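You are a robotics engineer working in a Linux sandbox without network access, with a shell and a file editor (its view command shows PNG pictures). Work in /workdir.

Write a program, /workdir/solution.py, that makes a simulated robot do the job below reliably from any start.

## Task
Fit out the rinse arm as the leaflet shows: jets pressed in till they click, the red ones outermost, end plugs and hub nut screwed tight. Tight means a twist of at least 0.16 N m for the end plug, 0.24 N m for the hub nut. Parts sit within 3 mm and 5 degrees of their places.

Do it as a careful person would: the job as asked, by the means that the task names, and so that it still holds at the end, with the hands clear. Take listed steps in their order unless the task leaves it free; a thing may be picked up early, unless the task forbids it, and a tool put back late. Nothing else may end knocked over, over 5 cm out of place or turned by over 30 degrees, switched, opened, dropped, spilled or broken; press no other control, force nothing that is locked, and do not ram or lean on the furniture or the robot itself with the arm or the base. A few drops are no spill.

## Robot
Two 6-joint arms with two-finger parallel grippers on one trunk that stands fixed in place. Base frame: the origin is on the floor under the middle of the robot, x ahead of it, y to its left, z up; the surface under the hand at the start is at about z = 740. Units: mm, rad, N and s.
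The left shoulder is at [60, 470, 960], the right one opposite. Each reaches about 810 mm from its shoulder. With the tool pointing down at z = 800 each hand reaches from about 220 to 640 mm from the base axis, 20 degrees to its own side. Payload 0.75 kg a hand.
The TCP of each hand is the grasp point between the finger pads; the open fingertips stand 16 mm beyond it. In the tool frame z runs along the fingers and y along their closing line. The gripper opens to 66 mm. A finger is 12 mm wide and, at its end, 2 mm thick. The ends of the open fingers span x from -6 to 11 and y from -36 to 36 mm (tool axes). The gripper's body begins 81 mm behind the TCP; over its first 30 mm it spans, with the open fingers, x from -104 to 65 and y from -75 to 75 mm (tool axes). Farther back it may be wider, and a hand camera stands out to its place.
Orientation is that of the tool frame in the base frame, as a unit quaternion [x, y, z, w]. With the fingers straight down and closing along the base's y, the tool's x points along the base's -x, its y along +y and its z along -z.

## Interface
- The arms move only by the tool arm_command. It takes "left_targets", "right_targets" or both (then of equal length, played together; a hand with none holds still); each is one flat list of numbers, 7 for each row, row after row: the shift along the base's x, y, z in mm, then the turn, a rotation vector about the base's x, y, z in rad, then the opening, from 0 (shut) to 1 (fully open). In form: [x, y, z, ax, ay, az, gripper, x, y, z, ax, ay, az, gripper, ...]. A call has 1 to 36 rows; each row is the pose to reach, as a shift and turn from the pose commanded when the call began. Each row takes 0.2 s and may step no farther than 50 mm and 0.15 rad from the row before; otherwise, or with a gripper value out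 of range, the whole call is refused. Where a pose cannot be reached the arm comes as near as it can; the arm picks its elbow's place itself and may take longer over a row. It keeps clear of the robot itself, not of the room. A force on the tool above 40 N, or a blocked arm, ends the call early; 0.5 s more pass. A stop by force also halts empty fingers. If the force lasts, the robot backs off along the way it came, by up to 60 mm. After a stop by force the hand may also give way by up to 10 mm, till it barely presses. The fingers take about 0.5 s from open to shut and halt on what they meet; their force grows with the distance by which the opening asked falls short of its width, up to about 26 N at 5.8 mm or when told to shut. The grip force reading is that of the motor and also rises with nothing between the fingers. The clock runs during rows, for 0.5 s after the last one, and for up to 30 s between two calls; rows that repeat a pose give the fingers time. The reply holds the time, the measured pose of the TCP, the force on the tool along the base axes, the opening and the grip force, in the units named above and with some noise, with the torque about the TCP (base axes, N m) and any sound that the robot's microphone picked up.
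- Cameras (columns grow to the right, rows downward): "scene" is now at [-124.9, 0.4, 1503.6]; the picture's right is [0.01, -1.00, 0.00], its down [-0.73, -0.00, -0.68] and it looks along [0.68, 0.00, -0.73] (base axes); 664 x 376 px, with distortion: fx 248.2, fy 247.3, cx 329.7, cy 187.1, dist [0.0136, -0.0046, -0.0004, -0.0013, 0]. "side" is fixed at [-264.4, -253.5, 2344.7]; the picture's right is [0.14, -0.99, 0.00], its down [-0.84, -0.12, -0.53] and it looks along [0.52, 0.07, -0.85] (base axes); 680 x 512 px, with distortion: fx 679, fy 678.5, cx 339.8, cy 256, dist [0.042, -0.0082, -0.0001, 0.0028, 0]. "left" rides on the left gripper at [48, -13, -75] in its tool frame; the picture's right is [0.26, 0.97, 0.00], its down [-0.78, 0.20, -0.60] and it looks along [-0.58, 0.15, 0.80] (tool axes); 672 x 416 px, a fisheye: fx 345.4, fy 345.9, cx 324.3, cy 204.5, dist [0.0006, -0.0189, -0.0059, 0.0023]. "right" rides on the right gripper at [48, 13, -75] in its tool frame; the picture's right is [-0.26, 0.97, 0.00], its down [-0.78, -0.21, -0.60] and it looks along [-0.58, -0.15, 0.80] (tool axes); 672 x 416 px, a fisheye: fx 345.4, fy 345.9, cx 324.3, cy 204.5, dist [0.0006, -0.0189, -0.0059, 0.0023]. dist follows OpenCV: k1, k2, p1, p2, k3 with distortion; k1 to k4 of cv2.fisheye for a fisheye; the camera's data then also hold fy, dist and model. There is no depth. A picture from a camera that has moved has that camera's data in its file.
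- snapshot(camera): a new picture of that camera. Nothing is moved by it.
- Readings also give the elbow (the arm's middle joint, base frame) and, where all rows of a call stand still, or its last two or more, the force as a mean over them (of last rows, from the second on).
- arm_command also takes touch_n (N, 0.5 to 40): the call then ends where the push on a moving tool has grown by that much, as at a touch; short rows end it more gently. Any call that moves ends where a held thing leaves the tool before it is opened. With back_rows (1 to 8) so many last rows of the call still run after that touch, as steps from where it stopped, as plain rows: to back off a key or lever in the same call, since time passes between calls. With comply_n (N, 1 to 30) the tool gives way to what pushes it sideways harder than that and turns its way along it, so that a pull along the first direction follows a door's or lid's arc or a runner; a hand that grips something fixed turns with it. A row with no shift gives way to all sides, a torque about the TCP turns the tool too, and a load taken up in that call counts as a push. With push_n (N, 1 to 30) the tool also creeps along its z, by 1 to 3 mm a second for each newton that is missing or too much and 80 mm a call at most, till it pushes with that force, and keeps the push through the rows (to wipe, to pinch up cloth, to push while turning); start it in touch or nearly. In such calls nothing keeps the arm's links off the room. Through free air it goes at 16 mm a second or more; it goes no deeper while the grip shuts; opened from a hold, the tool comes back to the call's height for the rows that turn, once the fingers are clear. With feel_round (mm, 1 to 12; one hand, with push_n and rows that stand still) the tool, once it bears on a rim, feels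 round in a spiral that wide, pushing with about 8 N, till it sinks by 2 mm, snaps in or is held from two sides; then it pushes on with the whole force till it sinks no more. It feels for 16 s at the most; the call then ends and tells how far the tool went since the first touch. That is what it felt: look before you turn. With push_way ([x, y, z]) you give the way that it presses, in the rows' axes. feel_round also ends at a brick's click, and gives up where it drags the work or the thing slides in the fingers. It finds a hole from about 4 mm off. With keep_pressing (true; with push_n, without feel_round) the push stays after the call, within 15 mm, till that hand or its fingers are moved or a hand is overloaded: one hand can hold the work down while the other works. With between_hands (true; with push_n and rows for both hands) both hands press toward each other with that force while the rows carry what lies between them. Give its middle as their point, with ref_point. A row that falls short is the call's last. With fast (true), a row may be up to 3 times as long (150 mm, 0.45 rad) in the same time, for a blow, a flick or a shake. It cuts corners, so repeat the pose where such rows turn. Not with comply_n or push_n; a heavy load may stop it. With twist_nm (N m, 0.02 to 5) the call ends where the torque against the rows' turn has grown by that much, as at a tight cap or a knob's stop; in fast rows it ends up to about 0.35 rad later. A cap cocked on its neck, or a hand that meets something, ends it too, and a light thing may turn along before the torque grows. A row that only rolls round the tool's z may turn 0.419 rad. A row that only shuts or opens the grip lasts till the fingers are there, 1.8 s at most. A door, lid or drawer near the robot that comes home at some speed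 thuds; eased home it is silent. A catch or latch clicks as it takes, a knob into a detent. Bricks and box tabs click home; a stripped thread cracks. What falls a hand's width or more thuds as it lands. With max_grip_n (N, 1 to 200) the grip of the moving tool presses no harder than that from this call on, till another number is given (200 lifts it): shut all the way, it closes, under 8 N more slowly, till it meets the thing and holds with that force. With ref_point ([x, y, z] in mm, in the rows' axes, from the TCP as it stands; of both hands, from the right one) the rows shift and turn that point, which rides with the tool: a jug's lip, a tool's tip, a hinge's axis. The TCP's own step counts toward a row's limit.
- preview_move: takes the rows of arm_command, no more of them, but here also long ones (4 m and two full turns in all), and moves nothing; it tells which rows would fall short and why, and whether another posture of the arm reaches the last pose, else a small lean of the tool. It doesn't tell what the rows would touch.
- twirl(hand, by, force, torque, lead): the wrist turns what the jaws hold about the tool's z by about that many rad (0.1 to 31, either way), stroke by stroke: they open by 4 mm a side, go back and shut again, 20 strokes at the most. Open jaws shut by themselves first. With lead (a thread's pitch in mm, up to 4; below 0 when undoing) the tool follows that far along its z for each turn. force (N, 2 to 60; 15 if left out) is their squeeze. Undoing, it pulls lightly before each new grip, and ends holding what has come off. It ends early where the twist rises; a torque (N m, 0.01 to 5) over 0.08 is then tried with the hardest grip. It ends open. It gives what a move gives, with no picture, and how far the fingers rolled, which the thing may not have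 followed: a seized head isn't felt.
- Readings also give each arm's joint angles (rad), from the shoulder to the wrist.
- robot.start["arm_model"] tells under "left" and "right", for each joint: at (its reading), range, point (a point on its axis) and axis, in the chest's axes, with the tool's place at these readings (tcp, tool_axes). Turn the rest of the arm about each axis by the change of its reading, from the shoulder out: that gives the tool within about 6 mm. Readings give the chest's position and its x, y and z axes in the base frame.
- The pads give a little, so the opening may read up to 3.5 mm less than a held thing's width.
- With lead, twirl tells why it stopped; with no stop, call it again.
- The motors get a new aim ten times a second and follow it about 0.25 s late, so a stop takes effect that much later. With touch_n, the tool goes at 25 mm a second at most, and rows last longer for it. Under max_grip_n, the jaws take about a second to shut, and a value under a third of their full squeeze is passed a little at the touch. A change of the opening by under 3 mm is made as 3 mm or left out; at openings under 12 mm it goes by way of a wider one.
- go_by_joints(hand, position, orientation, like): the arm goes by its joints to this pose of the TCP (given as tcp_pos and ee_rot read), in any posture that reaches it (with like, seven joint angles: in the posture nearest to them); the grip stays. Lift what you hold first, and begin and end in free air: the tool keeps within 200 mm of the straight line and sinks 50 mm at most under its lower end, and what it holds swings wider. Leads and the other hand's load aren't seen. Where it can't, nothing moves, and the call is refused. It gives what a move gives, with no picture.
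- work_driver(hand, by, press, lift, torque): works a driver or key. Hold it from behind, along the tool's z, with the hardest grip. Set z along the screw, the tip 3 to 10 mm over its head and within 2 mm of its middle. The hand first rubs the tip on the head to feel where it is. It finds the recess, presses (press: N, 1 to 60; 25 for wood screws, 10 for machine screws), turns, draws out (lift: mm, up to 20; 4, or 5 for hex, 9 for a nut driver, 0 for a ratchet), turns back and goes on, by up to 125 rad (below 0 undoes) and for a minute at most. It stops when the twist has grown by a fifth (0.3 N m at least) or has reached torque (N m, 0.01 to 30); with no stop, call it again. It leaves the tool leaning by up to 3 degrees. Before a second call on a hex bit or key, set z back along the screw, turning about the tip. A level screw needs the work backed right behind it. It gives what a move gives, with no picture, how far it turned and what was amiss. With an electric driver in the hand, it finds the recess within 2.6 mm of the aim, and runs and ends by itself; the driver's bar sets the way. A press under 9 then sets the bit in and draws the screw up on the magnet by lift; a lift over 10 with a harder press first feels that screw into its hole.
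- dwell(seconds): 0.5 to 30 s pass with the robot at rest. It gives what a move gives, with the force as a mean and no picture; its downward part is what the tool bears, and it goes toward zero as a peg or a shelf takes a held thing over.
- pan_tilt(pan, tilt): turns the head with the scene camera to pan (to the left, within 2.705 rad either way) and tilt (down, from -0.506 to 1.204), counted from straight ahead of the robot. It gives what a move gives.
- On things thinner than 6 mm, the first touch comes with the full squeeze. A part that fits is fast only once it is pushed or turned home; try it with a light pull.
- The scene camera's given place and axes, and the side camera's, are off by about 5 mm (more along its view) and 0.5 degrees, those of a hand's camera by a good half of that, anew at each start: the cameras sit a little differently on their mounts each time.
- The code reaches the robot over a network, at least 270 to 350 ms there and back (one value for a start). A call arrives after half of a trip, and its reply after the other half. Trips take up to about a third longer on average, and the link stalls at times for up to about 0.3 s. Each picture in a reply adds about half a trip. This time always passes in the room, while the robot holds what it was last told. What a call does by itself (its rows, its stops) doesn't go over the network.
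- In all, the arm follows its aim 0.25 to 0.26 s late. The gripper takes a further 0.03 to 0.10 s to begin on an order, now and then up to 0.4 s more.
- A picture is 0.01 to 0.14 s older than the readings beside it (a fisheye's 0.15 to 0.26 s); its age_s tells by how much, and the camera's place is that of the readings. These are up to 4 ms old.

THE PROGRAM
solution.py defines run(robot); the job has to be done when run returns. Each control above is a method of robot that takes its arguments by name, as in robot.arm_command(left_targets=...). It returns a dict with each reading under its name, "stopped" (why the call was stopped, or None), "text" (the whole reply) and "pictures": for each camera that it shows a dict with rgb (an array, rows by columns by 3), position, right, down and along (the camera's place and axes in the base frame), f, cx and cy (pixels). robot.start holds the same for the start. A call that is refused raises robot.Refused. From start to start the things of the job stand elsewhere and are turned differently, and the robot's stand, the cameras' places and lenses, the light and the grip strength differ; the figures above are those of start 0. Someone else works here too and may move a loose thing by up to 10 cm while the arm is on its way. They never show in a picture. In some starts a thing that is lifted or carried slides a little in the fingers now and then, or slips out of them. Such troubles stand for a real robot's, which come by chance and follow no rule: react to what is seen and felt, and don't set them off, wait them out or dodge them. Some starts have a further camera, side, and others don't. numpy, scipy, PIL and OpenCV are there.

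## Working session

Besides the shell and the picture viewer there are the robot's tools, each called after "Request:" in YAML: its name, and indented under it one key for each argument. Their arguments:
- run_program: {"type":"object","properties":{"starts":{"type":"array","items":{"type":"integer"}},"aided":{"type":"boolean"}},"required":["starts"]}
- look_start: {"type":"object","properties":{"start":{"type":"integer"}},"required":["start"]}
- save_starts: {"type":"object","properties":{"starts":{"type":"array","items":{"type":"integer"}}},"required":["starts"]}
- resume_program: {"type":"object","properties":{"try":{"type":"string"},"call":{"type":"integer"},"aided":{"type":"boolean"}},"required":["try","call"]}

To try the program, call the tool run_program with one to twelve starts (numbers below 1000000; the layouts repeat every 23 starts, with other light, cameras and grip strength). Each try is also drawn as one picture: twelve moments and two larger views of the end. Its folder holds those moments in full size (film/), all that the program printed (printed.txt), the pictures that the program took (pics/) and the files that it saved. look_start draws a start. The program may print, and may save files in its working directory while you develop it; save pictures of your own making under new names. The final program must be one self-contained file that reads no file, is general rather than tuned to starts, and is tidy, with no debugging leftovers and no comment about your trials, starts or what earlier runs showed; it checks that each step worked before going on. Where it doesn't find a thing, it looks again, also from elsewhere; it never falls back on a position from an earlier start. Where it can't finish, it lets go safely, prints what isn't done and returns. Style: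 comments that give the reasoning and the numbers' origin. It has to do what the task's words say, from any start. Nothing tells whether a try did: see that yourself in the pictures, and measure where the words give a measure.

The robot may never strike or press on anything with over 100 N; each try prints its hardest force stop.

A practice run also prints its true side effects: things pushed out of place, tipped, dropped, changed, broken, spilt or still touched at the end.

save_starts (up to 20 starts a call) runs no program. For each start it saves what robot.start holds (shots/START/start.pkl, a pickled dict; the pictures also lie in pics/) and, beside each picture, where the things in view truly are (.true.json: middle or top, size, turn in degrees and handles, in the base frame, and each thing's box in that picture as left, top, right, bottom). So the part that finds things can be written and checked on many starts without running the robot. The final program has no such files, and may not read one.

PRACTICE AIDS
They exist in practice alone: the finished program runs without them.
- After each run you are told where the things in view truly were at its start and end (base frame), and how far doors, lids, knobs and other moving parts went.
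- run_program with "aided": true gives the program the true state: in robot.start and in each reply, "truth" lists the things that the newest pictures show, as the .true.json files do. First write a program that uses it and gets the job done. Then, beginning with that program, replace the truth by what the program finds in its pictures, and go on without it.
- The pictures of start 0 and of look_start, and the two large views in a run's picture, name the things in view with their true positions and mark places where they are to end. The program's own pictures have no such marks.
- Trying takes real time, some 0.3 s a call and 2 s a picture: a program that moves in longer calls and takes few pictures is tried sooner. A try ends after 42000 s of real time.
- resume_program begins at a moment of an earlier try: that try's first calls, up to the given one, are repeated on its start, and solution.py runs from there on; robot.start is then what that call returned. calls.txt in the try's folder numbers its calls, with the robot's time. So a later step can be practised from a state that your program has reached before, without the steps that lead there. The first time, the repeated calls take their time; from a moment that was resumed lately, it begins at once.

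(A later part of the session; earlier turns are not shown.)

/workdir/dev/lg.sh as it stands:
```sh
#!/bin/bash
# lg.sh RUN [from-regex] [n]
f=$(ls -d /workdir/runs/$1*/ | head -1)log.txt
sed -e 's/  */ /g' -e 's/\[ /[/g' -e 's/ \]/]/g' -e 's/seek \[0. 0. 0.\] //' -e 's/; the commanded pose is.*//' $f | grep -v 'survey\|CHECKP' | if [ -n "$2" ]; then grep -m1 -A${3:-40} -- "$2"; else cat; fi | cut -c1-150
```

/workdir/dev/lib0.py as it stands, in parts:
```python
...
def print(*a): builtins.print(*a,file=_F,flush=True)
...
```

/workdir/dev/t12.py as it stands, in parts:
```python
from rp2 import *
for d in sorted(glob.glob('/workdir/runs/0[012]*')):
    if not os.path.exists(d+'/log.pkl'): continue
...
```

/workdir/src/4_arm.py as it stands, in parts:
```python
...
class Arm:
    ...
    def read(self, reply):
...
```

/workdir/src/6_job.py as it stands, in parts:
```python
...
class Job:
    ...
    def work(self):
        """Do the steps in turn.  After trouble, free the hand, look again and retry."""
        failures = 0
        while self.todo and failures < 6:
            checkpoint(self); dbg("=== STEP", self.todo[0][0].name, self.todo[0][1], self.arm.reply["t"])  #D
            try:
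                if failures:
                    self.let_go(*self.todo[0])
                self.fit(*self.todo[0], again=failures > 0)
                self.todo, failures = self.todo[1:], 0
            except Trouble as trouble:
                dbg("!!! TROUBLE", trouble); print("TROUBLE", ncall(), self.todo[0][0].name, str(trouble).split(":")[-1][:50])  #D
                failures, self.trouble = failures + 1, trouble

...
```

Request:
run_program:
  starts: [2,3,5,6]
  aided: true

```text
start 2: the program ran to its end; ended at 2077 s after 1098 calls; force stops 0; side effects: none; picture: runs/030_start2/film.png
truly, at the start (base frame, mm): bearing bush middle [533.0, 206.0, 750.0], turned -106.0 degrees; hub seal middle [626.0, 136.0, 744.0], turned -61.0 degrees; hub cover middle [664.0, -420.0, 744.0], turned -59.0 degrees; red drive jet middle [440.0, 16.0, 760.0], turned -79.0 degrees; blue fan jet middle [431.0, 60.0, 760.0], turned -79.0 degrees; blue fan jet middle [449.0, -28.0, 760.0], turned -79.0 degrees; blue fan jet middle [416.0, -301.0, 760.0], turned -95.0 degrees; blue fan jet middle [420.0, -257.0, 760.0], turned -95.0 degrees; red drive jet middle [411.0, -346.0, 760.0], turned -95.0 degrees; end plug middle [420.0, 114.0, 759.0], turned -79.0 degrees; end plug middle [406.0, -401.0, 759.0], turned -95.0 degrees; hub nut middle [494.0, -395.0, 747.0], turned -56.0 degrees; left jet rack middle [434.0, 45.0, 748.0], turned -79.0 degrees; right jet rack middle [413.0, -331.0, 748.0], turned -95.0 degrees
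truly, at the end (base frame, mm): bearing bush middle [584.0, -150.0, 785.0], turned -121.0 degrees; hub seal middle [584.0, -150.0, 789.0], turned -134.0 degrees; hub cover middle [584.0, -150.0, 799.0], turned -23.0 degrees; red drive jet middle [585.0, -15.0, 779.0], turned -93.0 degrees; blue fan jet middle [585.0, -55.0, 779.0], turned -155.0 degrees; blue fan jet middle [585.0, -95.0, 779.0], turned -173.0 degrees; blue fan jet middle [585.0, -205.0, 779.0], turned -128.0 degrees; blue fan jet middle [585.0, -245.0, 779.0], turned -57.0 degrees; red drive jet middle [584.0, -285.0, 779.0], turned -53.0 degrees; end plug middle [585.0, 37.0, 777.0], turned 19.0 degrees; end plug middle [584.0, -337.0, 777.0], turned 11.0 degrees; hub nut middle [585.0, -150.0, 810.0], turned 42.0 degrees; right jet rack middle [415.0, -329.0, 748.0], turned -96.0 degrees
The rinse arm is fitted out.

start 3: the program ran to its end; ended at 2025 s after 1056 calls; force stops 0; side effects: none; picture: runs/030_start3/film.png
truly, at the start (base frame, mm): bearing bush middle [476.0, 101.0, 750.0], turned -57.0 degrees; hub seal middle [560.0, 155.0, 744.0], turned -123.0 degrees; hub cover middle [695.0, -463.0, 744.0], turned -66.0 degrees; red drive jet middle [408.0, 13.0, 760.0], turned -90.0 degrees; blue fan jet middle [408.0, 58.0, 760.0], turned -90.0 degrees; blue fan jet middle [408.0, -32.0, 760.0], turned -90.0 degrees; blue fan jet middle [328.0, -186.0, 760.0], turned -78.0 degrees; blue fan jet middle [318.0, -142.0, 760.0], turned -78.0 degrees; red drive jet middle [337.0, -230.0, 760.0], turned -78.0 degrees; end plug middle [408.0, 113.0, 759.0], turned -90.0 degrees; end plug middle [348.0, -284.0, 759.0], turned -78.0 degrees; hub nut middle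 [474.0, -397.0, 747.0], turned -71.0 degrees; right jet rack middle [334.0, -216.0, 748.0], turned -78.0 degrees; left jet rack middle [408.0, 43.0, 748.0], turned -90.0 degrees; rinse arm middle [585.0, -150.0, 785.0], turned -90.0 degrees
truly, at the end (base frame, mm): hub seal middle [585.0, -151.0, 788.0], turned -171.0 degrees; hub cover middle [586.0, -151.0, 799.0], turned -37.0 degrees; red drive jet middle [586.0, -16.0, 779.0], turned -103.0 degrees; blue fan jet middle [586.0, -56.0, 779.0], turned -160.0 degrees; blue fan jet middle [586.0, -96.0, 779.0], turned -121.0 degrees; blue fan jet middle [586.0, -206.0, 779.0], turned -126.0 degrees; blue fan jet middle [586.0, -246.0, 779.0], turned -50.0 degrees; red drive jet middle [586.0, -286.0, 779.0], turned -137.0 degrees; end plug middle [586.0, 36.0, 777.0], turned -1.0 degrees; end plug middle [586.0, -338.0, 777.0], turned -92.0 degrees; hub nut middle [586.0, -151.0, 810.0], turned 28.0 degrees; right jet rack middle [333.0, -215.0, 748.0], turned -78.0 degrees
The rinse arm is fitted out.

start 5: the program ran to its end; ended at 2165 s after 1116 calls; force stops 0; side effects: none; picture: runs/030_start5/film.png
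truly, at the start (base frame, mm): bearing bush middle [460.0, 107.0, 750.0], turned -69.0 degrees; hub seal middle [621.0, 156.0, 744.0], turned -86.0 degrees; hub cover middle [698.0, -451.0, 744.0], turned -73.0 degrees; red drive jet middle [391.0, -84.0, 760.0], turned -67.0 degrees; blue fan jet middle [374.0, -42.0, 760.0], turned -67.0 degrees; blue fan jet middle [408.0, -125.0, 760.0], turned -67.0 degrees; blue fan jet middle [395.0, -273.0, 760.0], turned -118.0 degrees; blue fan jet middle [416.0, -234.0, 760.0], turned -118.0 degrees; red drive jet middle [374.0, -313.0, 760.0], turned -118.0 degrees; end plug middle [353.0, 9.0, 759.0], turned -67.0 degrees; end plug middle [348.0, -362.0, 759.0], turned -118.0 degrees; hub nut middle [575.0, -454.0, 747.0], turned -69.0 degrees; left jet rack middle [380.0, -56.0, 748.0], turned -67.0 degrees; right jet rack middle [381.0, -300.0, 748.0], turned -118.0 degrees; rinse arm middle [585.0, -150.0, 785.0], turned -90.0 degrees
truly, at the end (base frame, mm): bearing bush middle [585.0, -150.0, 785.0], turned -106.0 degrees; hub seal middle [584.0, -151.0, 788.0], turned -135.0 degrees; hub cover middle [586.0, -150.0, 799.0], turned -47.0 degrees; red drive jet middle [585.0, -15.0, 779.0], turned -71.0 degrees; blue fan jet middle [585.0, -55.0, 779.0], turned -149.0 degrees; blue fan jet middle [585.0, -95.0, 779.0], turned -168.0 degrees; blue fan jet middle [585.0, -205.0, 779.0], turned -160.0 degrees; blue fan jet middle [585.0, -245.0, 779.0], turned -173.0 degrees; red drive jet middle [585.0, -285.0, 779.0], turned -74.0 degrees; end plug middle [585.0, 37.0, 777.0], turned 27.0 degrees; end plug middle [585.0, -337.0, 777.0], turned -138.0 degrees; hub nut middle [585.0, -150.0, 810.0], turned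 24.0 degrees; right jet rack middle [380.0, -299.0, 748.0], turned -118.0 degrees; rinse arm middle [585.0, -150.0, 785.0], turned -90.0 degrees
TROUBLE 32 bearing bush the bearing bush is not where it was thought to be
The rinse arm is fitted out.

start 6: the program ran to its end; ended at 2108 s after 1081 calls; force stops 0; side effects: none; picture: runs/030_start6/film.png
truly, at the start (base frame, mm): bearing bush middle [525.0, 122.0, 750.0], turned -118.0 degrees; hub seal middle [670.0, 187.0, 744.0], turned -57.0 degrees; hub cover middle [659.0, -431.0, 744.0], turned -89.0 degrees; red drive jet middle [440.0, 36.0, 760.0], turned -99.0 degrees; blue fan jet middle [448.0, 80.0, 760.0], turned -99.0 degrees; blue fan jet middle [433.0, -9.0, 760.0], turned -99.0 degrees; blue fan jet middle [458.0, -164.0, 760.0], turned -92.0 degrees; blue fan jet middle [459.0, -119.0, 760.0], turned -92.0 degrees; red drive jet middle [456.0, -209.0, 760.0], turned -92.0 degrees; end plug middle [456.0, 135.0, 759.0], turned -99.0 degrees; end plug middle [454.0, -264.0, 759.0], turned -92.0 degrees; hub nut middle [441.0, -450.0, 747.0], turned -111.0 degrees; left jet rack middle [445.0, 65.0, 748.0], turned -99.0 degrees; right jet rack middle [457.0, -194.0, 748.0], turned -92.0 degrees; rinse arm middle [585.0, -150.0, 785.0], turned -90.0 degrees
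truly, at the end (base frame, mm): hub seal middle [583.0, -150.0, 789.0], turned -150.0 degrees; hub cover middle [584.0, -150.0, 799.0], turned -44.0 degrees; red drive jet middle [584.0, -15.0, 779.0], turned -121.0 degrees; blue fan jet middle [584.0, -55.0, 779.0], turned -160.0 degrees; blue fan jet middle [584.0, -95.0, 779.0], turned 159.0 degrees; blue fan jet middle [584.0, -205.0, 779.0], turned -119.0 degrees; blue fan jet middle [584.0, -245.0, 779.0], turned -94.0 degrees; red drive jet middle [585.0, -285.0, 779.0], turned -72.0 degrees; end plug middle [584.0, 37.0, 777.0], turned -9.0 degrees; end plug middle [585.0, -337.0, 777.0], turned -11.0 degrees; hub nut middle [584.0, -150.0, 810.0], turned -96.0 degrees; right jet rack middle [456.0, -194.0, 748.0], turned -92.0 degrees
The rinse arm is fitted out.
```

```bash
cd /workdir/dev; cat > st.py <<'E'
# st.py RUNPREFIX : one compact report per start
import sys,glob,re
import numpy as np
for d in sorted(glob.glob('/workdir/runs/'+sys.argv[1]+'*')):
    t=open(d+'/log.txt').read(); t=re.sub(r' +',' ',t).replace('[ ','[').replace(' ]',']'); print('==',d.split('/')[-1])
    for s in t.split('=== STEP ')[1:]:
        h=s.split('\n')[0].split(); name=h[1][:4]+h[2] if h[1]!='jet' else h[0][:3]+h[2]
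        ent=re.findall(r'entered\? \w+ (\d+) \[(.*?)\] (\w+)',s)
        snap=re.findall(r'heard: (\w+).*\n press (\d+)',s)
        ris=[np.array(r.split(),float) for r in re.findall(r'rises \[(.*?)\]',s)]
        sl=[np.round(np.array(m.split(),float),0) for m in re.findall(r'held .*moved \[(.*?)\]',s)]
        sl=[m for m in sl if np.abs(m).max()>=2]
        sup=[float(x) for x in re.findall(r'(?:held|table|bar) .*?sup ([\d.]+)/',s)]
        cost=re.findall(r'stance \w+ ([\d.]+)',s)
        tr=re.findall(r'!!! TROUBLE (.*)',s); other=[x for x in re.findall(r'>> (\d+ .*)',s) if 'snap' not in x]
        odd=len(ent)!=1 or sl or tr or other or ris or min(sup+[1])<.65 or any(float(c)>2 for c in cost)
        if odd or '-a' in sys.argv:
            print(' ',name,'cost',*cost,f'tries{len(ent)}',f'minsup{min(sup+[1])}',*[a+b for a,b in snap],*(['slid']+sl if sl else []),*[x[:60] for x in other],*['!!'+x[:50] for x in tr],
                  *([f'strokes{len(ris)}']+[r[-3:] for r in ris[-2:]] if ris else []))
    print('  snaps',re.findall(r'heard: snap.*\n press (\d+)',t))
E
python st.py 030
```

```text
== 030_start2
  seal0 cost 0.05 tries1 minsup0.73 slid [ 2.  0. -1.]
  nut0 cost 0.33 tries1 minsup0.87 strokes6 [0.36 0.43] [-0.    0.45]
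  blu55 cost 0.89 tries1 minsup0.68 snap12 slid [-2. -0. -1.]
  plug-187 cost 0.34 tries2 minsup0.84 strokes4 [0.58] [0.49]
  plug187 cost 3.97 tries2 minsup0.78 slid [-1.  0.  2.] strokes3 [0.08 0.16 0.32] [0.37]
  snaps ['12', '12', '12', '8', '16', '8']
== 030_start3
  bush0 cost 3.85 tries1 minsup0.82 slid [2. 0. 2.]
  nut0 cost 0.31 tries1 minsup0.87 strokes6 [0.09 0.04 0.38] [0.1 0.2 0.5]
  red-135 cost 0.17 tries2 minsup0.8 snap12
  plug-187 cost 0.36 tries1 minsup0.9 strokes3 [0.16 0.28 0.3 ] [0.23 0.37]
  plug187 cost 2.25 tries1 minsup0.79 strokes3 [0.21 0.27 0.31] [0.33]
  snaps ['12', '16', '8', '8', '12', '12']
== 030_start5
  bush0 cost 0.44 tries0 minsup0.05 !!the bearing bush is not where it was thought to be
  bush0 cost 0.0 tries2 minsup0.31
  nut0 cost 0.22 tries1 minsup0.88 strokes6 [0.12 0.3  0.45] [-0.01  0.35  0.62]
  red-135 cost 0.2 tries2 minsup0.82 snap20
  plug-187 cost 0.43 tries1 minsup0.91 strokes4 [0.26 0.3 ] [0.4]
  plug187 cost 3.11 tries1 minsup0.77 strokes2 [0.14 0.23 0.33] [0.25 0.43]
  snaps ['12', '16', '12', '8', '20', '12']
== 030_start6
  seal0 cost 0.01 tries1 minsup0.86 slid [-3.  0.  1.] [ 2. -0.  1.]
  cove0 cost 0.01 tries4 minsup0.84 slid [-2.  0.  1.]
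  nut0 cost 0.33 tries1 minsup0.86 strokes5 [0.25 0.31 0.48] [-0.07  0.03  0.49]
  blu-55 cost 0.07 tries1 minsup0.84 snap12 slid [ 2. -0. -0.]
  plug-187 cost 0.29 tries1 minsup0.9 strokes2 [0.29] [0.36]
  plug187 cost 2.92 tries1 minsup0.79 strokes2 [0.09 0.1  0.33] [0.29]
  snaps ['12', '12', '8', '16', '12', '16']
```

View /workdir/runs/030_start6/film.png

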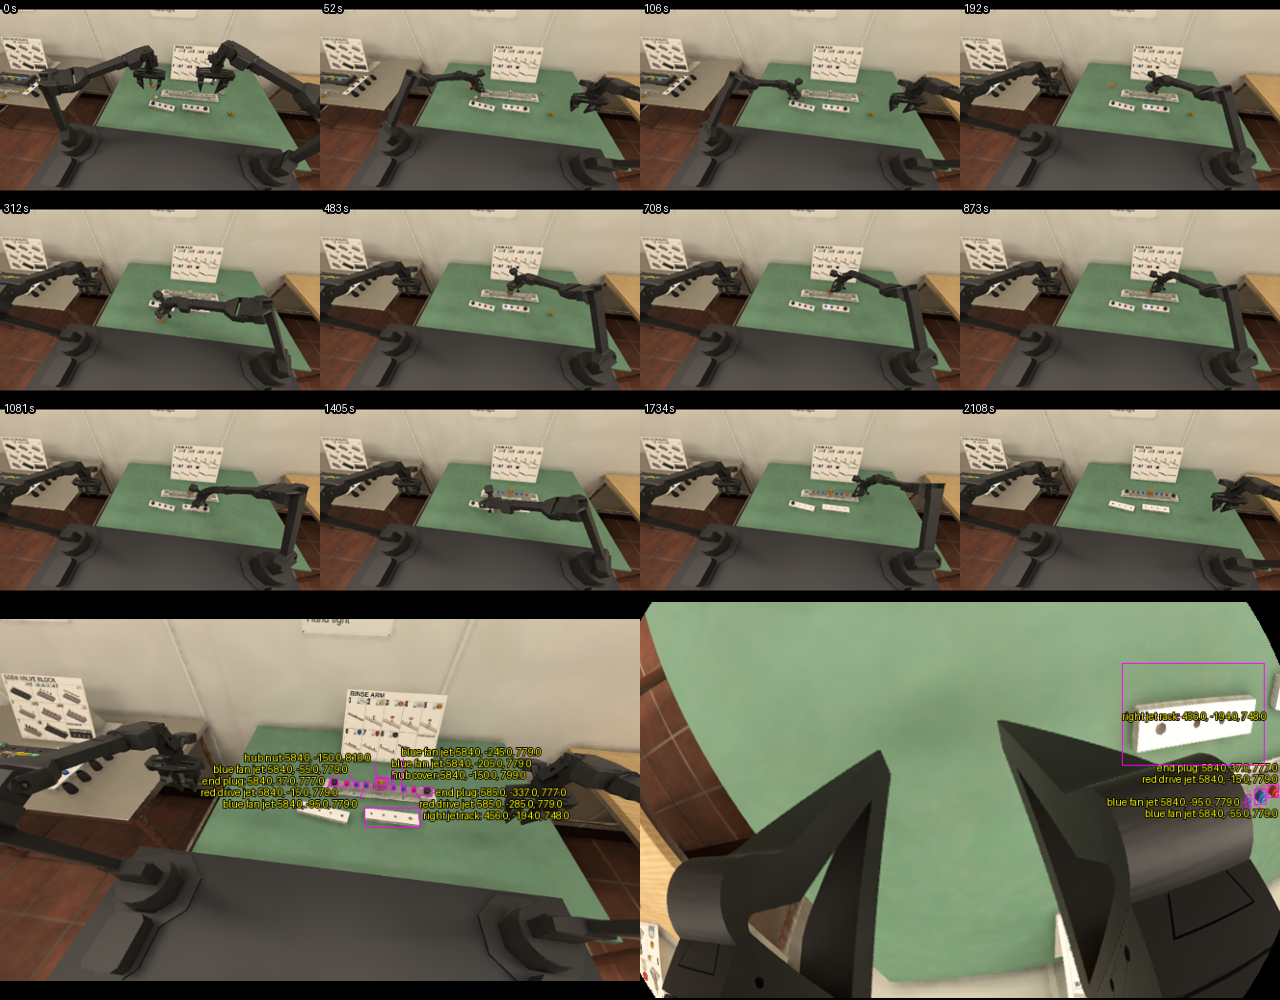

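```bash
cd /workdir/dev; ./lg.sh 030_start6 "STEP hub cover" 26 | tail -n 21 | cut -c1-125; grep -h "entered?" ../runs/030*/log.txt ../runs/029_start1/log.txt | grep -v seal | sed 's/  */ /g;s/\[ /[/g' | grep False; ./lg.sh 030_start2 "STEP end plug 187" 22 | cut -c1-125
```

```text
 gap 47.7
201 held [5.2 0.1 21.1] lean[0.8 -0.4] T[2. 1. 1.] 1 sup 0.93/841 moved [-2.29 0.07 1.17]
203 held [5.2 0.1 21.] lean[0.9 -0.1] T[1. 2. 2.] 0 sup 0.95/842 0.90/1087 moved [0.02 -0. -0.08]
215 held [5.2 0.1 21.] lean[-0. 0.1] T[1. 1. 2.] 1 sup 0.98/842 0.87/1135 moved [-0. 0.02 0.01]
 entered? cover 26 [1.1 1.17 42.7] False [-0.75 0.9 -1.47]
217 held [5.1 0.1 21.1] lean[0.7 0.3] T[1. 1. 2.] 1 sup 0.96/842 0.89/1122 moved [-0.04 -0.03 0.04]
228 held [5.1 0.1 21.1] lean[-0.3 0.1] T[0. 1. 2.] 1 sup 0.97/842 0.91/1179 moved [0.01 0. -0.02]
 entered? cover 26 [-0.25 -0.28 41.93] False [-0.45 0.07 0.81]
230 held [5.1 0.1 21.1] lean[0.4 -0.1] T[1. 1. 2.] 1 sup 0.97/842 0.90/1137 moved [-0.04 0. 0.07]
238 held [5.1 0.1 21.] lean[0.3 0.4] T[1. 2. 2.] 1 sup 0.95/842 0.87/1079 moved [0.04 0.04 -0.19]
 entered? cover 26 [1.75 1.19 42.66] False [0.42 -0.37 0.06]
240 held [5.1 0.1 21.] lean[0. 0.4] T[1. 1. 2.] 1 sup 0.93/843 0.91/1106 moved [-0. 0.01 0.]
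251 held [5. 0. 21.2] lean[-0.1 0.1] T[1. 2. 2.] 1 sup 0.98/842 0.88/1303 moved [-0.15 -0.08 0.25]
 entered? cover 26 [-0.21 -0.72 36.64] True [0.42 -0.07 -0.58]
256 bar [1.1 0.2 21.5] lean[0.7 -0.4] T[1. 2. 2.] 1 sup 0.93/802 0.87/1032 moved [1.08 0.15 0.46]
=== STEP hub nut 0 517.5
stance right 0.33 26.0 [52.85 76.34] [436.92 -451.25 737.09]
259 table [-141.3 -298.9 0.3] lean[0. 0.] T[2. -0. 2.] 0 sup 0.98/500 moved [2.37 1.47 0.31]
261 table [-141.6 -298.9 0.2] lean[0. 0.] T[2. -0. 2.] 0 sup 0.95/602 moved [-0.27 -0.03 -0.06]
 approach [0.87 0.11 0.22]
265 table [-141.7 -299.1 0.7] lean[0. 0.] T[2. -0. 1.] 0 sup 0.96/706 moved [-0.13 -0.14 0.47]
 entered? plug 24 [0.21 -1.47 6.99] False [-0.29 -0.17 -0.58]
 entered? plug 45 [2.62 -1.42 8.14] False [-0.18 0.29 -0.62]
 entered? jet 26 [1.12 -0.7 7.9 ] False [-0.37 -0.29 -2.41]
 entered? bush 27 [0.97 0.3 42.37] False [0.27 0.34 -1.22]
 entered? jet 22 [2.49 -0.1 8.05] False [-0.4 -0.02 -1.15]
 entered? cover 26 [1.1 1.17 42.7 ] False [-0.75 0.9 -1.47]
 entered? cover 26 [-0.25 -0.28 41.93] False [-0.45 0.07 0.81]
 entered? cover 26 [1.75 1.19 42.66] False [0.42 -0.37 0.06]
=== STEP end plug 187 1720.9
stance left 3.97 46.0 [-93.97 6.12] [428.06 114.91 752.62]
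917 table [-163.6 264.7 16.3] lean[0. 0.] T[-9. -3. 3.] 0 sup 1.00/192 moved [0.7 2.08 0.34]
919 table [-163.6 265.2 16.6] lean[0. 0.] T[-9. -4. 3.] 0 sup 1.00/257 moved [0.08 0.49 0.31]
 approach [0.76 -0.24 0.41]
923 table [-164. 265.7 16.6] lean[0. 0.] T[-8. -4. 3.] 0 sup 0.97/293 moved [-0.43 0.51 -0.03]
 gap 26.3
928 held [10.1 -0.1 20.4] lean[-0.6 -0.1] T[-8. -5. 3.] 1 sup 0.89/244 moved [-1.03 -0.14 -0.78]
930 held [10.3 -0.2 20.2] lean[0.5 -0.3] T[-6. -3. 2.] 0 sup 0.87/245 0.98/302 moved [0.16 -0.03 -0.23]
938 held [9.5 0.1 21.6] lean[-1.9 -1.] T[-8. -4. 4.] 1 sup 0.81/237 0.95/389 moved [-0.77 0.29 1.44]
 entered? plug 45 [2.62 -1.42 8.14] False [-0.18 0.29 -0.62]
940 held [10.2 -0.2 20.3] lean[1.3 0.7] T[-6. -4. 3.] 1 sup 0.88/245 1.00/278 moved [0.71 -0.31 -1.34]
953 held [9.4 0. 21.9] lean[-1.2 -0.3] T[-7. -4. 4.] 0 sup 0.78/232 0.98/390 moved [-0.84 0.23 1.63]
 entered? plug 45 [0.66 -0.07 4.85] True [-0.08 0.99 -0.69]
screw 3.54 46.0 6.14
960 bar [-0.3 188.1 5.] lean[0.5 0.6] T[-8. -5. 3.] 0 sup 0.83/276 0.82/179 moved [-0.32 1.13 0.04]
967 bar [-0.3 186.9 4.8] lean[-0.5 -0.2] T[-7. -4. 3.] 0 sup 0.99/292 0.94/397 moved [-0.31 -0.07 -0.28]
975 bar [-0.3 186.9 4.4] lean[-0.6 -0.1] T[-7. -4. 3.] 0 sup 0.95/293 0.98/385 moved [-0.29 -0.11 -0.02]
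983 bar [-0.1 186.9 3.9] lean[-0.6 0.] T[-8. -4. 3.] 0 sup 0.96/284 0.94/393 moved [-0.08 -0.05 -0.07]
991 bar [-0.1 186.9 3.5] lean[-0.7 0.] T[-7. -4. 3.] 0 sup 0.92/287 0.95/388 moved [-0.11 -0.13 -0.08]
999 bar [0.2 186.9 3.1] lean[-0.9 -0.1] T[-8. -4. 4.] 0 sup 0.96/285 0.95/388 moved [0.16 -0.07 0.]
1007 bar [-0.1 186.9 2.8] lean[-0.8 0.] T[-8. -4. 3.] 0 sup 0.95/286 0.90/388 moved [-0.08 -0.12 0.08]
1015 bar [0.2 186.9 2.4] lean[-0.9 -0.1] T[-8. -4. 3.] 0 sup 0.94/287 0.98/391 moved [0.25 -0.1 -0.07]
```

Request:
run_program:
  starts: [7,8,9,10,11,12,13,14]
  aided: true

```text
start 7: the program ran to its end; ended at 2180 s after 1196 calls; force stops 0; side effects: none; picture: runs/031_start7/film.png
truly, at the start (base frame, mm): bearing bush middle [525.0, 166.0, 750.0], turned -56.0 degrees; hub seal middle [707.0, 156.0, 744.0], turned -103.0 degrees; hub cover middle [688.0, -478.0, 744.0], turned -120.0 degrees; red drive jet middle [436.0, -53.0, 760.0], turned -99.0 degrees; blue fan jet middle [443.0, -8.0, 760.0], turned -99.0 degrees; blue fan jet middle [429.0, -97.0, 760.0], turned -99.0 degrees; blue fan jet middle [462.0, -271.0, 760.0], turned -103.0 degrees; blue fan jet middle [472.0, -227.0, 760.0], turned -103.0 degrees; red drive jet middle [452.0, -315.0, 760.0], turned -103.0 degrees; end plug middle [451.0, 46.0, 759.0], turned -99.0 degrees; end plug middle [440.0, -369.0, 759.0], turned -103.0 degrees; hub nut middle [450.0, -459.0, 747.0], turned -70.0 degrees; right jet rack middle [455.0, -301.0, 748.0], turned -103.0 degrees; rinse arm middle [585.0, -150.0, 785.0], turned -90.0 degrees; left jet rack middle [441.0, -23.0, 748.0], turned -99.0 degrees
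truly, at the end (base frame, mm): hub cover middle [584.0, -151.0, 799.0], turned -97.0 degrees; red drive jet middle [585.0, -15.0, 779.0], turned -158.0 degrees; blue fan jet middle [585.0, -55.0, 779.0], turned -164.0 degrees; blue fan jet middle [585.0, -95.0, 779.0], turned -121.0 degrees; blue fan jet middle [585.0, -205.0, 779.0], turned -130.0 degrees; blue fan jet middle [585.0, -245.0, 779.0], turned -83.0 degrees; red drive jet middle [585.0, -285.0, 779.0], turned -65.0 degrees; end plug middle [585.0, 37.0, 777.0], turned -12.0 degrees; end plug middle [584.0, -337.0, 777.0], turned -4.0 degrees; hub nut middle [585.0, -150.0, 810.0], turned 38.0 degrees; right jet rack middle [455.0, -301.0, 748.0], turned -103.0 degrees
TROUBLE 229 hub cover the hub cover is not where it was thought to be
The rinse arm is fitted out.

start 8: the program ran to its end; ended at 2170 s after 1143 calls; force stops 0; side effects: none; picture: runs/031_start8/film.png
truly, at the start (base frame, mm): bearing bush middle [580.0, 205.0, 750.0], turned -96.0 degrees; hub seal middle [716.0, 177.0, 744.0], turned -94.0 degrees; hub cover middle [699.0, -473.0, 744.0], turned -84.0 degrees; red drive jet middle [362.0, -8.0, 760.0], turned -127.0 degrees; blue fan jet middle [389.0, 28.0, 760.0], turned -127.0 degrees; blue fan jet middle [335.0, -44.0, 760.0], turned -127.0 degrees; blue fan jet middle [485.0, -258.0, 760.0], turned -95.0 degrees; blue fan jet middle [489.0, -213.0, 760.0], turned -95.0 degrees; red drive jet middle [481.0, -303.0, 760.0], turned -95.0 degrees; end plug middle [422.0, 72.0, 759.0], turned -127.0 degrees; end plug middle [476.0, -358.0, 759.0], turned -95.0 degrees; hub nut middle [475.0, -477.0, 747.0], turned -60.0 degrees; left jet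 rack middle [380.0, 16.0, 748.0], turned -127.0 degrees; right jet rack middle [483.0, -288.0, 748.0], turned -95.0 degrees
truly, at the end (base frame, mm): bearing bush middle [585.0, -150.0, 785.0], turned -138.0 degrees; hub seal middle [584.0, -150.0, 789.0], turned -172.0 degrees; hub cover middle [585.0, -149.0, 799.0], turned -53.0 degrees; red drive jet middle [585.0, -14.0, 779.0], turned -139.0 degrees; blue fan jet middle [585.0, -54.0, 779.0], turned -148.0 degrees; blue fan jet middle [585.0, -94.0, 779.0], turned -168.0 degrees; blue fan jet middle [585.0, -204.0, 779.0], turned -115.0 degrees; blue fan jet middle [585.0, -244.0, 779.0], turned -80.0 degrees; red drive jet middle [585.0, -284.0, 779.0], turned -57.0 degrees; end plug middle [585.0, 38.0, 777.0], turned -41.0 degrees; end plug middle [585.0, -336.0, 777.0], turned -93.0 degrees; hub nut middle [585.0, -149.0, 810.0], turned 42.0 degrees; right jet rack middle [483.0, -288.0, 748.0], turned -95.0 degrees
TROUBLE 31 bearing bush the bearing bush is not where it was thought to be
The rinse arm is fitted out.

start 9: the program ran to its end; ended at 2069 s after 1103 calls; force stops 0; side effects: none; picture: runs/031_start9/film.png
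truly, at the start (base frame, mm): bearing bush middle [432.0, 93.0, 750.0], turned -70.0 degrees; hub seal middle [674.0, 144.0, 744.0], turned -100.0 degrees; hub cover middle [704.0, -495.0, 744.0], turned -52.0 degrees; red drive jet middle [466.0, -88.0, 760.0], turned -96.0 degrees; blue fan jet middle [471.0, -43.0, 760.0], turned -96.0 degrees; blue fan jet middle [462.0, -132.0, 760.0], turned -96.0 degrees; blue fan jet middle [332.0, -174.0, 760.0], turned -68.0 degrees; blue fan jet middle [315.0, -132.0, 760.0], turned -68.0 degrees; red drive jet middle [349.0, -215.0, 760.0], turned -68.0 degrees; end plug middle [477.0, 12.0, 759.0], turned -96.0 degrees; end plug middle [370.0, -266.0, 759.0], turned -68.0 degrees; hub nut middle [654.0, -412.0, 747.0], turned -90.0 degrees; left jet rack middle [469.0, -58.0, 748.0], turned -96.0 degrees; right jet rack middle [343.0, -201.0, 748.0], turned -68.0 degrees; rinse arm middle [585.0, -150.0, 785.0], turned -90.0 degrees
truly, at the end (base frame, mm): hub seal middle [585.0, -150.0, 789.0], turned 157.0 degrees; hub cover middle [584.0, -150.0, 799.0], turned -18.0 degrees; red drive jet middle [585.0, -15.0, 779.0], turned -96.0 degrees; blue fan jet middle [585.0, -55.0, 779.0], turned -162.0 degrees; blue fan jet middle [585.0, -95.0, 779.0], turned -119.0 degrees; blue fan jet middle [585.0, -205.0, 779.0], turned -123.0 degrees; blue fan jet middle [585.0, -245.0, 779.0], turned -53.0 degrees; red drive jet middle [585.0, -285.0, 779.0], turned -39.0 degrees; end plug middle [586.0, 37.0, 777.0], turned -15.0 degrees; end plug middle [585.0, -337.0, 777.0], turned 26.0 degrees; hub nut middle [585.0, -150.0, 810.0], turned -3.0 degrees; right jet rack middle [343.0, -202.0, 748.0], turned -68.0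 degrees
The rinse arm is fitted out.

start 10: the program ran to its end; ended at 1962 s after 1070 calls; force stops 0; side effects: none; picture: runs/031_start10/film.png
truly, at the start (base frame, mm): bearing bush middle [519.0, 122.0, 750.0], turned -115.0 degrees; hub seal middle [701.0, 159.0, 744.0], turned -86.0 degrees; hub cover middle [693.0, -482.0, 744.0], turned -87.0 degrees; red drive jet middle [495.0, -43.0, 760.0], turned -82.0 degrees; blue fan jet middle [489.0, 2.0, 760.0], turned -82.0 degrees; blue fan jet middle [501.0, -87.0, 760.0], turned -82.0 degrees; blue fan jet middle [373.0, -202.0, 760.0], turned -82.0 degrees; blue fan jet middle [367.0, -158.0, 760.0], turned -82.0 degrees; red drive jet middle [379.0, -247.0, 760.0], turned -82.0 degrees; end plug middle [481.0, 56.0, 759.0], turned -82.0 degrees; end plug middle [386.0, -302.0, 759.0], turned -82.0 degrees; hub nut middle [566.0, -437.0, 747.0], turned -111.0 degrees; right jet rack middle [377.0, -232.0, 748.0], turned -82.0 degrees; left jet rack middle [491.0, -13.0, 748.0], turned -82.0 degrees; rinse arm middle [585.0, -150.0, 785.0], turned -90.0 degrees
truly, at the end (base frame, mm): bearing bush middle [585.0, -150.0, 785.0], turned -145.0 degrees; hub seal middle [585.0, -150.0, 789.0], turned 167.0 degrees; hub cover middle [586.0, -150.0, 799.0], turned -53.0 degrees; red drive jet middle [371.0, 129.0, 753.0], turned -59.0 degrees; blue fan jet middle [585.0, -54.0, 779.0], turned -148.0 degrees; blue fan jet middle [585.0, -94.0, 779.0], turned -179.0 degrees; blue fan jet middle [585.0, -204.0, 779.0], turned -128.0 degrees; blue fan jet middle [585.0, -244.0, 779.0], turned -66.0 degrees; red drive jet middle [585.0, -284.0, 779.0], turned -51.0 degrees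; end plug middle [480.0, 56.0, 759.0], turned -82.0 degrees; end plug middle [388.0, -301.0, 759.0], turned -82.0 degrees; hub nut middle [585.0, -149.0, 810.0], turned -92.0 degrees; right jet rack middle [378.0, -231.0, 748.0], turned -82.0 degrees; rinse arm middle [585.0, -149.0, 785.0], turned -90.0 degrees
TROUBLE 977 red jet the red jet does not go in
TROUBLE 1002 red jet the red jet is not where it was thought to be
TROUBLE 1018 red jet the red jet is not where it was thought to be
TROUBLE 1034 red jet the red jet is not where it was thought to be
TROUBLE 1050 red jet the red jet is not where it was thought to be
TROUBLE 1066 red jet the red jet is not where it was thought to be
Stopped because the red jet is not where it was thought to be.
Not fitted: red jet, end plug, end plug

start 11: the program ran to its end; ended at 2176 s after 1148 calls; force stops 0; side effects: none; picture: runs/031_start11/film.png
truly, at the start (base frame, mm): bearing bush middle [511.0, 62.0, 750.0], turned -105.0 degrees; hub seal middle [707.0, 163.0, 744.0], turned -110.0 degrees; hub cover middle [761.0, -424.0, 744.0], turned -121.0 degrees; red drive jet middle [414.0, 20.0, 760.0], turned -97.0 degrees; blue fan jet middle [419.0, 65.0, 760.0], turned -97.0 degrees; blue fan jet middle [408.0, -24.0, 760.0], turned -97.0 degrees; blue fan jet middle [488.0, -349.0, 760.0], turned -95.0 degrees; blue fan jet middle [492.0, -304.0, 760.0], turned -95.0 degrees; red drive jet middle [484.0, -394.0, 760.0], turned -95.0 degrees; end plug middle [426.0, 119.0, 759.0], turned -97.0 degrees; end plug middle [479.0, -449.0, 759.0], turned -95.0 degrees; hub nut middle [665.0, -442.0, 747.0], turned -128.0 degrees; left jet rack middle [417.0, 50.0, 748.0], turned -97.0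 degrees; right jet rack middle [485.0, -379.0, 748.0], turned -95.0 degrees; rinse arm middle [585.0, -150.0, 785.0], turned -90.0 degrees
truly, at the end (base frame, mm): bearing bush middle [585.0, -150.0, 785.0], turned -105.0 degrees; hub seal middle [584.0, -150.0, 788.0], turned -105.0 degrees; hub cover middle [585.0, -149.0, 799.0], turned -116.0 degrees; red drive jet middle [585.0, -15.0, 779.0], turned -171.0 degrees; blue fan jet middle [585.0, -55.0, 779.0], turned -160.0 degrees; blue fan jet middle [585.0, -95.0, 779.0], turned -130.0 degrees; blue fan jet middle [585.0, -205.0, 779.0], turned -108.0 degrees; blue fan jet middle [585.0, -245.0, 779.0], turned -56.0 degrees; red drive jet middle [585.0, -285.0, 779.0], turned -44.0 degrees; end plug middle [585.0, 37.0, 777.0], turned -1.0 degrees; end plug middle [585.0, -337.0, 777.0], turned 16.0 degrees; hub nut middle [585.0, -150.0, 810.0], turned -67.0 degrees; right jet rack middle [486.0, -378.0, 748.0], turned -95.0 degrees
The rinse arm is fitted out.

start 12: the program ran to its end; ended at 2260 s after 1230 calls; force stops 0; side effects: none; picture: runs/031_start12/film.png
truly, at the start (base frame, mm): bearing bush middle [516.0, 127.0, 750.0], turned -125.0 degrees; hub seal middle [613.0, 141.0, 744.0], turned -105.0 degrees; hub cover middle [680.0, -503.0, 744.0], turned -123.0 degrees; red drive jet middle [396.0, -74.0, 760.0], turned -97.0 degrees; blue fan jet middle [401.0, -29.0, 760.0], turned -97.0 degrees; blue fan jet middle [391.0, -119.0, 760.0], turned -97.0 degrees; blue fan jet middle [417.0, -274.0, 760.0], turned -118.0 degrees; blue fan jet middle [438.0, -234.0, 760.0], turned -118.0 degrees; red drive jet middle [395.0, -313.0, 760.0], turned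 -118.0 degrees; end plug middle [408.0, 25.0, 759.0], turned -97.0 degrees; end plug middle [369.0, -362.0, 759.0], turned -118.0 degrees; hub nut middle [509.0, -416.0, 747.0], turned -93.0 degrees; right jet rack middle [402.0, -300.0, 748.0], turned -118.0 degrees; left jet rack middle [400.0, -44.0, 748.0], turned -97.0 degrees; rinse arm middle [585.0, -150.0, 785.0], turned -90.0 degrees
truly, at the end (base frame, mm): bearing bush middle [585.0, -150.0, 785.0], turned 172.0 degrees; hub seal middle [585.0, -150.0, 789.0], turned 167.0 degrees; hub cover middle [585.0, -150.0, 799.0], turned -69.0 degrees; red drive jet middle [585.0, -14.0, 779.0], turned -94.0 degrees; blue fan jet middle [585.0, -54.0, 779.0], turned -175.0 degrees; blue fan jet middle [585.0, -94.0, 779.0], turned -123.0 degrees; blue fan jet middle [585.0, -204.0, 779.0], turned -156.0 degrees; blue fan jet middle [585.0, -244.0, 779.0], turned -86.0 degrees; red drive jet middle [585.0, -284.0, 779.0], turned -65.0 degrees; end plug middle [586.0, 38.0, 777.0], turned -70.0 degrees; end plug middle [584.0, -336.0, 777.0], turned -29.0 degrees; hub nut middle [585.0, -149.0, 810.0], turned 1.0 degrees; right jet rack middle [403.0, -300.0, 748.0], turned -118.0 degrees
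The rinse arm is fitted out.

start 13: the program ran to its end; ended at 2012 s after 1100 calls; force stops 0; side effects: none; picture: runs/031_start13/film.png
truly, at the start (base frame, mm): bearing bush middle [443.0, 110.0, 750.0], turned -116.0 degrees; hub seal middle [524.0, 125.0, 744.0], turned -130.0 degrees; hub cover middle [680.0, -432.0, 744.0], turned -63.0 degrees; red drive jet middle [365.0, -111.0, 760.0], turned -63.0 degrees; blue fan jet middle [344.0, -71.0, 760.0], turned -63.0 degrees; blue fan jet middle [386.0, -151.0, 760.0], turned -63.0 degrees; blue fan jet middle [435.0, -330.0, 760.0], turned -73.0 degrees; blue fan jet middle [422.0, -287.0, 760.0], turned -73.0 degrees; red drive jet middle [448.0, -373.0, 760.0], turned -73.0 degrees; end plug middle [319.0, -22.0, 759.0], turned -63.0 degrees; end plug middle [464.0, -426.0, 759.0], turned -73.0 degrees; hub nut middle [558.0, -459.0, 747.0], turned -121.0 degrees; right jet rack middle [444.0, -359.0, 748.0], turned -73.0 degrees; left jet rack middle [351.0, -84.0, 748.0], turned -63.0 degrees; rinse arm middle [585.0, -150.0, 785.0], turned -90.0 degrees
truly, at the end (base frame, mm): hub seal middle [584.0, -151.0, 788.0], turned -164.0 degrees; hub cover middle [585.0, -150.0, 799.0], turned -36.0 degrees; red drive jet middle [585.0, -15.0, 779.0], turned -142.0 degrees; blue fan jet middle [585.0, -55.0, 779.0], turned -70.0 degrees; blue fan jet middle [585.0, -95.0, 779.0], turned -166.0 degrees; blue fan jet middle [585.0, -205.0, 779.0], turned -107.0 degrees; blue fan jet middle [585.0, -245.0, 779.0], turned -34.0 degrees; red drive jet middle [585.0, -285.0, 779.0], turned -21.0 degrees; end plug middle [585.0, 37.0, 777.0], turned 48.0 degrees; end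 plug middle [585.0, -337.0, 777.0], turned -70.0 degrees; hub nut middle [585.0, -150.0, 810.0], turned -21.0 degrees; right jet rack middle [444.0, -359.0, 748.0], turned -73.0 degrees; left jet rack middle [352.0, -84.0, 748.0], turned -62.0 degrees
The rinse arm is fitted out.

start 14: the program ran to its end; ended at 2152 s after 1149 calls; force stops 0; side effects: none; picture: runs/031_start14/film.png
truly, at the start (base frame, mm): bearing bush middle [547.0, 119.0, 750.0], turned -64.0 degrees; hub seal middle [708.0, 182.0, 744.0], turned -111.0 degrees; hub cover middle [655.0, -489.0, 744.0], turned -126.0 degrees; red drive jet middle [380.0, -91.0, 760.0], turned -111.0 degrees; blue fan jet middle [396.0, -49.0, 760.0], turned -111.0 degrees; blue fan jet middle [363.0, -133.0, 760.0], turned -111.0 degrees; blue fan jet middle [484.0, -299.0, 760.0], turned -103.0 degrees; blue fan jet middle [495.0, -256.0, 760.0], turned -103.0 degrees; red drive jet middle [474.0, -343.0, 760.0], turned -103.0 degrees; end plug middle [416.0, 2.0, 759.0], turned -111.0 degrees; end plug middle [462.0, -397.0, 759.0], turned -103.0 degrees; hub nut middle [553.0, -490.0, 747.0], turned -62.0 degrees; left jet rack middle [391.0, -63.0, 748.0], turned -111.0 degrees; right jet rack middle [478.0, -329.0, 748.0], turned -103.0 degrees; rinse arm middle [585.0, -150.0, 785.0], turned -90.0 degrees
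truly, at the end (base frame, mm): bearing bush middle [585.0, -151.0, 785.0], turned -141.0 degrees; hub seal middle [584.0, -151.0, 789.0], turned 166.0 degrees; hub cover middle [585.0, -150.0, 799.0], turned -91.0 degrees; red drive jet middle [585.0, -15.0, 779.0], turned -116.0 degrees; blue fan jet middle [585.0, -55.0, 779.0], turned 171.0 degrees; blue fan jet middle [585.0, -205.0, 779.0], turned -160.0 degrees; blue fan jet middle [584.0, -245.0, 779.0], turned -140.0 degrees; blue fan jet middle [585.0, -95.0, 779.0], turned 172.0 degrees; red drive jet middle [584.0, -285.0, 779.0], turned -56.0 degrees; end plug middle [585.0, 37.0, 777.0], turned 30.0 degrees; end plug middle [584.0, -337.0, 777.0], turned -48.0 degrees; hub nut middle [585.0, -150.0, 810.0], turned 40.0 degrees; right jet rack middle [478.0, -327.0, 748.0], turned -103.0 degrees
The rinse arm is fitted out.
```

```bash
cd /workdir/dev; python st.py 031 | grep -v 'strokes.*\]$' | cut -c1-220
```

```text
== 031_start10
  bush0 cost 0.01 tries1 minsup0.82 slid [-2.  0. -0.]
  blu-55 cost 0.15 tries4 minsup0.82 snap16
  blu95 cost 0.37 tries2 minsup0.75 snap8 slid [-1. -0. -2.]
  red135 cost 0.71 tries13 minsup0.82 !!the red jet does not go in
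  red135 cost 0.69 tries0 minsup0.14 !!the red jet is not where it was thought to be
  red135 cost 0.7 tries0 minsup0.09 !!the red jet is not where it was thought to be
  red135 cost 0.7 tries0 minsup0.16 !!the red jet is not where it was thought to be
  red135 cost 0.7 tries0 minsup0.12 !!the red jet is not where it was thought to be
  red135 cost 0.71 tries0 minsup0.15 !!the red jet is not where it was thought to be
  snaps ['16', '12', '8', '8', '16']
== 031_start11
  bush0 cost 0.41 tries2 minsup0.85
  blu-55 cost 0.13 tries2 minsup0.83 snap12
  red-135 cost 0.13 tries6 minsup0.85 snap8
  red135 cost 0.77 tries3 minsup0.73 snap16
  snaps ['12', '20', '8', '12', '8', '16']
== 031_start12
  bush0 cost 0.04 tries2 minsup0.92 slid [ 2.  0. -0.]
  seal0 cost 0.01 tries4 minsup0.78
  cove0 cost 0.0 tries3 minsup0.83 slid [-3.  0.  2.]
  red135 cost 1.01 tries3 minsup0.69 snap20
  snaps ['8', '8', '8', '8', '12', '20']
== 031_start13
  blu55 cost 0.87 tries1 minsup0.77 snap12 slid [ 2. -0. -1.]
  red135 cost 0.9 tries3 minsup0.77 snap8
  snaps ['12', '16', '12', '8', '16', '8']
== 031_start14
  bush0 cost 0.01 tries1 minsup0.87 slid [ 2. -0. -0.]
  blu-95 cost 0.11 tries1 minsup0.87 snap20 slid [ 2. -0. -0.]
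  blu55 cost 0.79 tries4 minsup0.64 snap20
  red135 cost 0.86 tries2 minsup0.67 snap20
  snaps ['16', '20', '20', '16', '16', '20']
== 031_start7
  seal0 cost 0.1 tries2 minsup0.81
  cove0 cost 0.0 tries0 minsup0.0 !!the hub cover is not where it was thought to be
  cove0 cost 0.0 tries1 minsup0.15
  blu55 cost 0.85 tries1 minsup0.74 snap8 slid [ 2. -0.  0.]
  blu95 cost 0.51 tries4 minsup0.72 snap20
  red-135 cost 0.13 tries1 minsup0.78 snap12 slid [ 2.  0. -1.]
  red135 cost 0.98 tries3 minsup0.66 snap8
  snaps ['16', '20', '8', '20', '12', '8']
== 031_start8
  bush0 cost tries0 minsup0.06 !!the bearing bush is not where it was thought to be
  bush0 cost 0.0 tries1 minsup0.32 slid [ 2. -0. -0.]
  blu55 cost 0.84 tries3 minsup0.63 snap16
  blu95 cost 0.47 tries3 minsup0.68 snap16
  snaps ['20', '20', '16', '16', '16', '16']
== 031_start9
  blu-95 cost 0.13 tries2 minsup0.8 snap12
  blu55 cost 0.82 tries3 minsup0.7 snap8
  red-135 cost 0.16 tries2 minsup0.81 snap12
  snaps ['16', '12', '8', '8', '12', '16']
```

```bash
cd /workdir/dev; ./lg.sh 031_start10 "STEP red jet 135" 52 | cut -c1-118 | sed 's/ moved.*//' ; grep -h "entered?" ../runs/031*/log.txt | grep jet | sed 's/  */ /g;s/\[ /[/g' | awk '{print $3}' | sort | uniq -c | tr '\n' ';'
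```

```text
=== STEP red jet 135 1481.9
stance right 0.71 42.0 [14.26 10.62] [491.8 -49.21 754.76]
812 table [-90.2 106.5 15.9] lean[0. 0.] T[2. 7. 1.] 0 sup 1.00/177
814 table [-90.5 106.4 15.8] lean[0. 0.] T[3. 7. 1.] 0 sup 0.98/208
 approach [-0.12 -0.59 -0.69]
818 table [-90.5 106.2 16.2] lean[0. 0.] T[3. 7. 0.] 0 sup 0.94/242
 gap 16.3
823 held [8.6 -0.1 20.6] lean[-1.4 -0.7] T[2. 7. 2.] 0 sup 0.93/198
825 held [8.8 -0.1 20.5] lean[1.5 0.2] T[1. 7. 1.] 2 sup 0.91/195 0.98/826
835 held [8.9 -0.1 20.] lean[-0.7 0.7] T[2. 7. 2.] 1 sup 0.88/199 0.98/710
 entered? jet 41 [-0.18 0.87 6.91] False [-0.14 -0.28 0.71]
837 held [8.8 -0.1 20.5] lean[1. -0.1] T[2. 8. 1.] 1 sup 0.91/195 0.97/822
849 held [8.7 -0.1 20.5] lean[-0.9 0.7] T[2. 8. 1.] 1 sup 0.82/195 0.93/710
 entered? jet 41 [0.27 0.52 6.66] False [1.12 0.47 -2.05]
851 held [8.8 -0.1 20.4] lean[0.1 -0.3] T[2. 7. 2.] 1 sup 0.95/195 0.98/841
862 held [9.4 0. 20.] lean[2.6 0.5] T[3. 7. 2.] 0 sup 0.88/199 0.97/725
 entered? jet 45 [1.08 0.76 6.96] False [-0.37 0.25 -3.44]
864 held [8.8 -0.1 20.4] lean[-2.7 -0.3] T[3. 8. 2.] 3 sup 0.92/195 0.98/830
871 held [8.7 -0.1 20.4] lean[-1.1 0.2] T[2. 8. 1.] 0 sup 0.88/198 0.92/717
 entered? jet 41 [0.01 -0.62 6.71] False [-0.53 0.24 -1.21]
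873 held [8.8 -0.1 20.4] lean[1.1 0.2] T[2. 8. 2.] 1 sup 0.93/195 0.96/825
881 held [8.9 -0. 20.3] lean[-0.3 0.4] T[3. 7. 2.] 1 sup 0.92/195 0.98/729
 entered? jet 42 [1.63 1.34 9.1] False [-0.38 -0.18 -2.7]
883 held [8.7 -0.1 20.6] lean[-0.4 -0.1] T[2. 8. 2.] 0 sup 0.92/195 0.97/830
891 held [8.9 -0.1 20.3] lean[-0. 0.7] T[3. 8. 2.] 1 sup 0.88/195 0.97/706
 entered? jet 42 [-0.33 1.21 7.12] False [-0.05 -0.35 -2.63]
893 held [8.8 -0.1 20.5] lean[0.6 0.2] T[2. 8. 1.] 1 sup 0.93/195 0.95/813
901 held [9.3 0.1 19.7] lean[0.9 0.1] T[3. 8. 2.] 0 sup 0.84/203 0.95/731
 entered? jet 43 [0.37 -0.84 7.01] False [-0.37 -0.15 -3.28]
903 held [8.8 -0.1 20.5] lean[-1.3 0.3] T[3. 8. 2.] 1 sup 0.95/195 0.98/821
915 held [8.9 -0.1 20.3] lean[1.1 0.4] T[2. 7. 2.] 1 sup 0.90/202 0.96/726
 entered? jet 43 [1.61 -0.47 7.17] False [0.02 -0.04 -1.59]
917 held [8.7 -0.1 20.4] lean[-1.3 -0.] T[2. 8. 1.] 0 sup 0.91/195 0.97/845
928 held [8.9 -0.1 20.4] lean[1.9 0.7] T[2. 8. 2.] 1 sup 0.94/201 0.99/704
 entered? jet 44 [1.06 3.18 7.68] False [0.06 0.66 -2.67]
930 held [8.7 -0. 20.5] lean[-1.5 -0.4] T[2. 7. 1.] 1 sup 0.92/194 0.97/837
942 held [8.8 -0.1 20.4] lean[0.5 0.9] T[2. 7. 2.] 1 sup 0.90/201 0.97/698
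 entered? jet 44 [-0.68 2.89 7.8] False [-0.12 -0.36 -2.18]
944 held [8.6 -0.1 20.7] lean[-0.8 -0.1] T[2. 8. 1.] 1 sup 0.92/194 0.95/834
954 held [8.5 -0.1 20.7] lean[-1.2 0.9] T[2. 8. 1.] 1 sup 0.90/194 0.93/719
 entered? jet 42 [-0.48 0.33 7.23] False [0.13 0.3 -1.5]
956 held [8.5 -0.1 20.8] lean[0.2 0.1] T[3. 8. 1.] 0 sup 0.95/194 0.98/808
966 held [8.4 -0.1 20.8] lean[-1.3 0.] T[2. 8. 2.] 0 sup 0.86/194 0.97/725
 entered? jet 42 [0.07 -0.78 6.72] False [-0.03 -0.22 0.34]
968 held [8.6 -0.1 20.6] lean[0.9 -0.1] T[2. 8. 2.] 1 sup 0.92/194 0.98/827
976 held [8.6 -0.1 20.6] lean[-0.4 0.4] T[2. 8. 1.] 1 sup 0.86/194 0.96/750
 entered? jet 43 [1.35 -2.17 7.72] False [-0.09 0.34 -1.76]
!!! TROUBLE the red jet does not go in
=== STEP red jet 135 1738.5
991 bar [-0.1 134.7 4.3] lean[-0.1 -0.1] T[3. -32. -3.] 0 sup 0.14/212 0.97/516
 spot red jet [595.73 -296.19 754.73] 0.88 79 True 0
 spot red jet [365. 113.47 754.69] 0.87 65 False 1
stance right 0.69 42.0 [37.05 10.61] [369.01 112.39 754.69]
      2 20;      5 21;      9 22;      6 23;     12 26;      1 27;      5 34;      2 35;      1 36;      5 37;      5 38;      4 39;      4 40;     11 41;      7 42;      8 43;      2 44;      1 45;      2 46;      1 47;
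```

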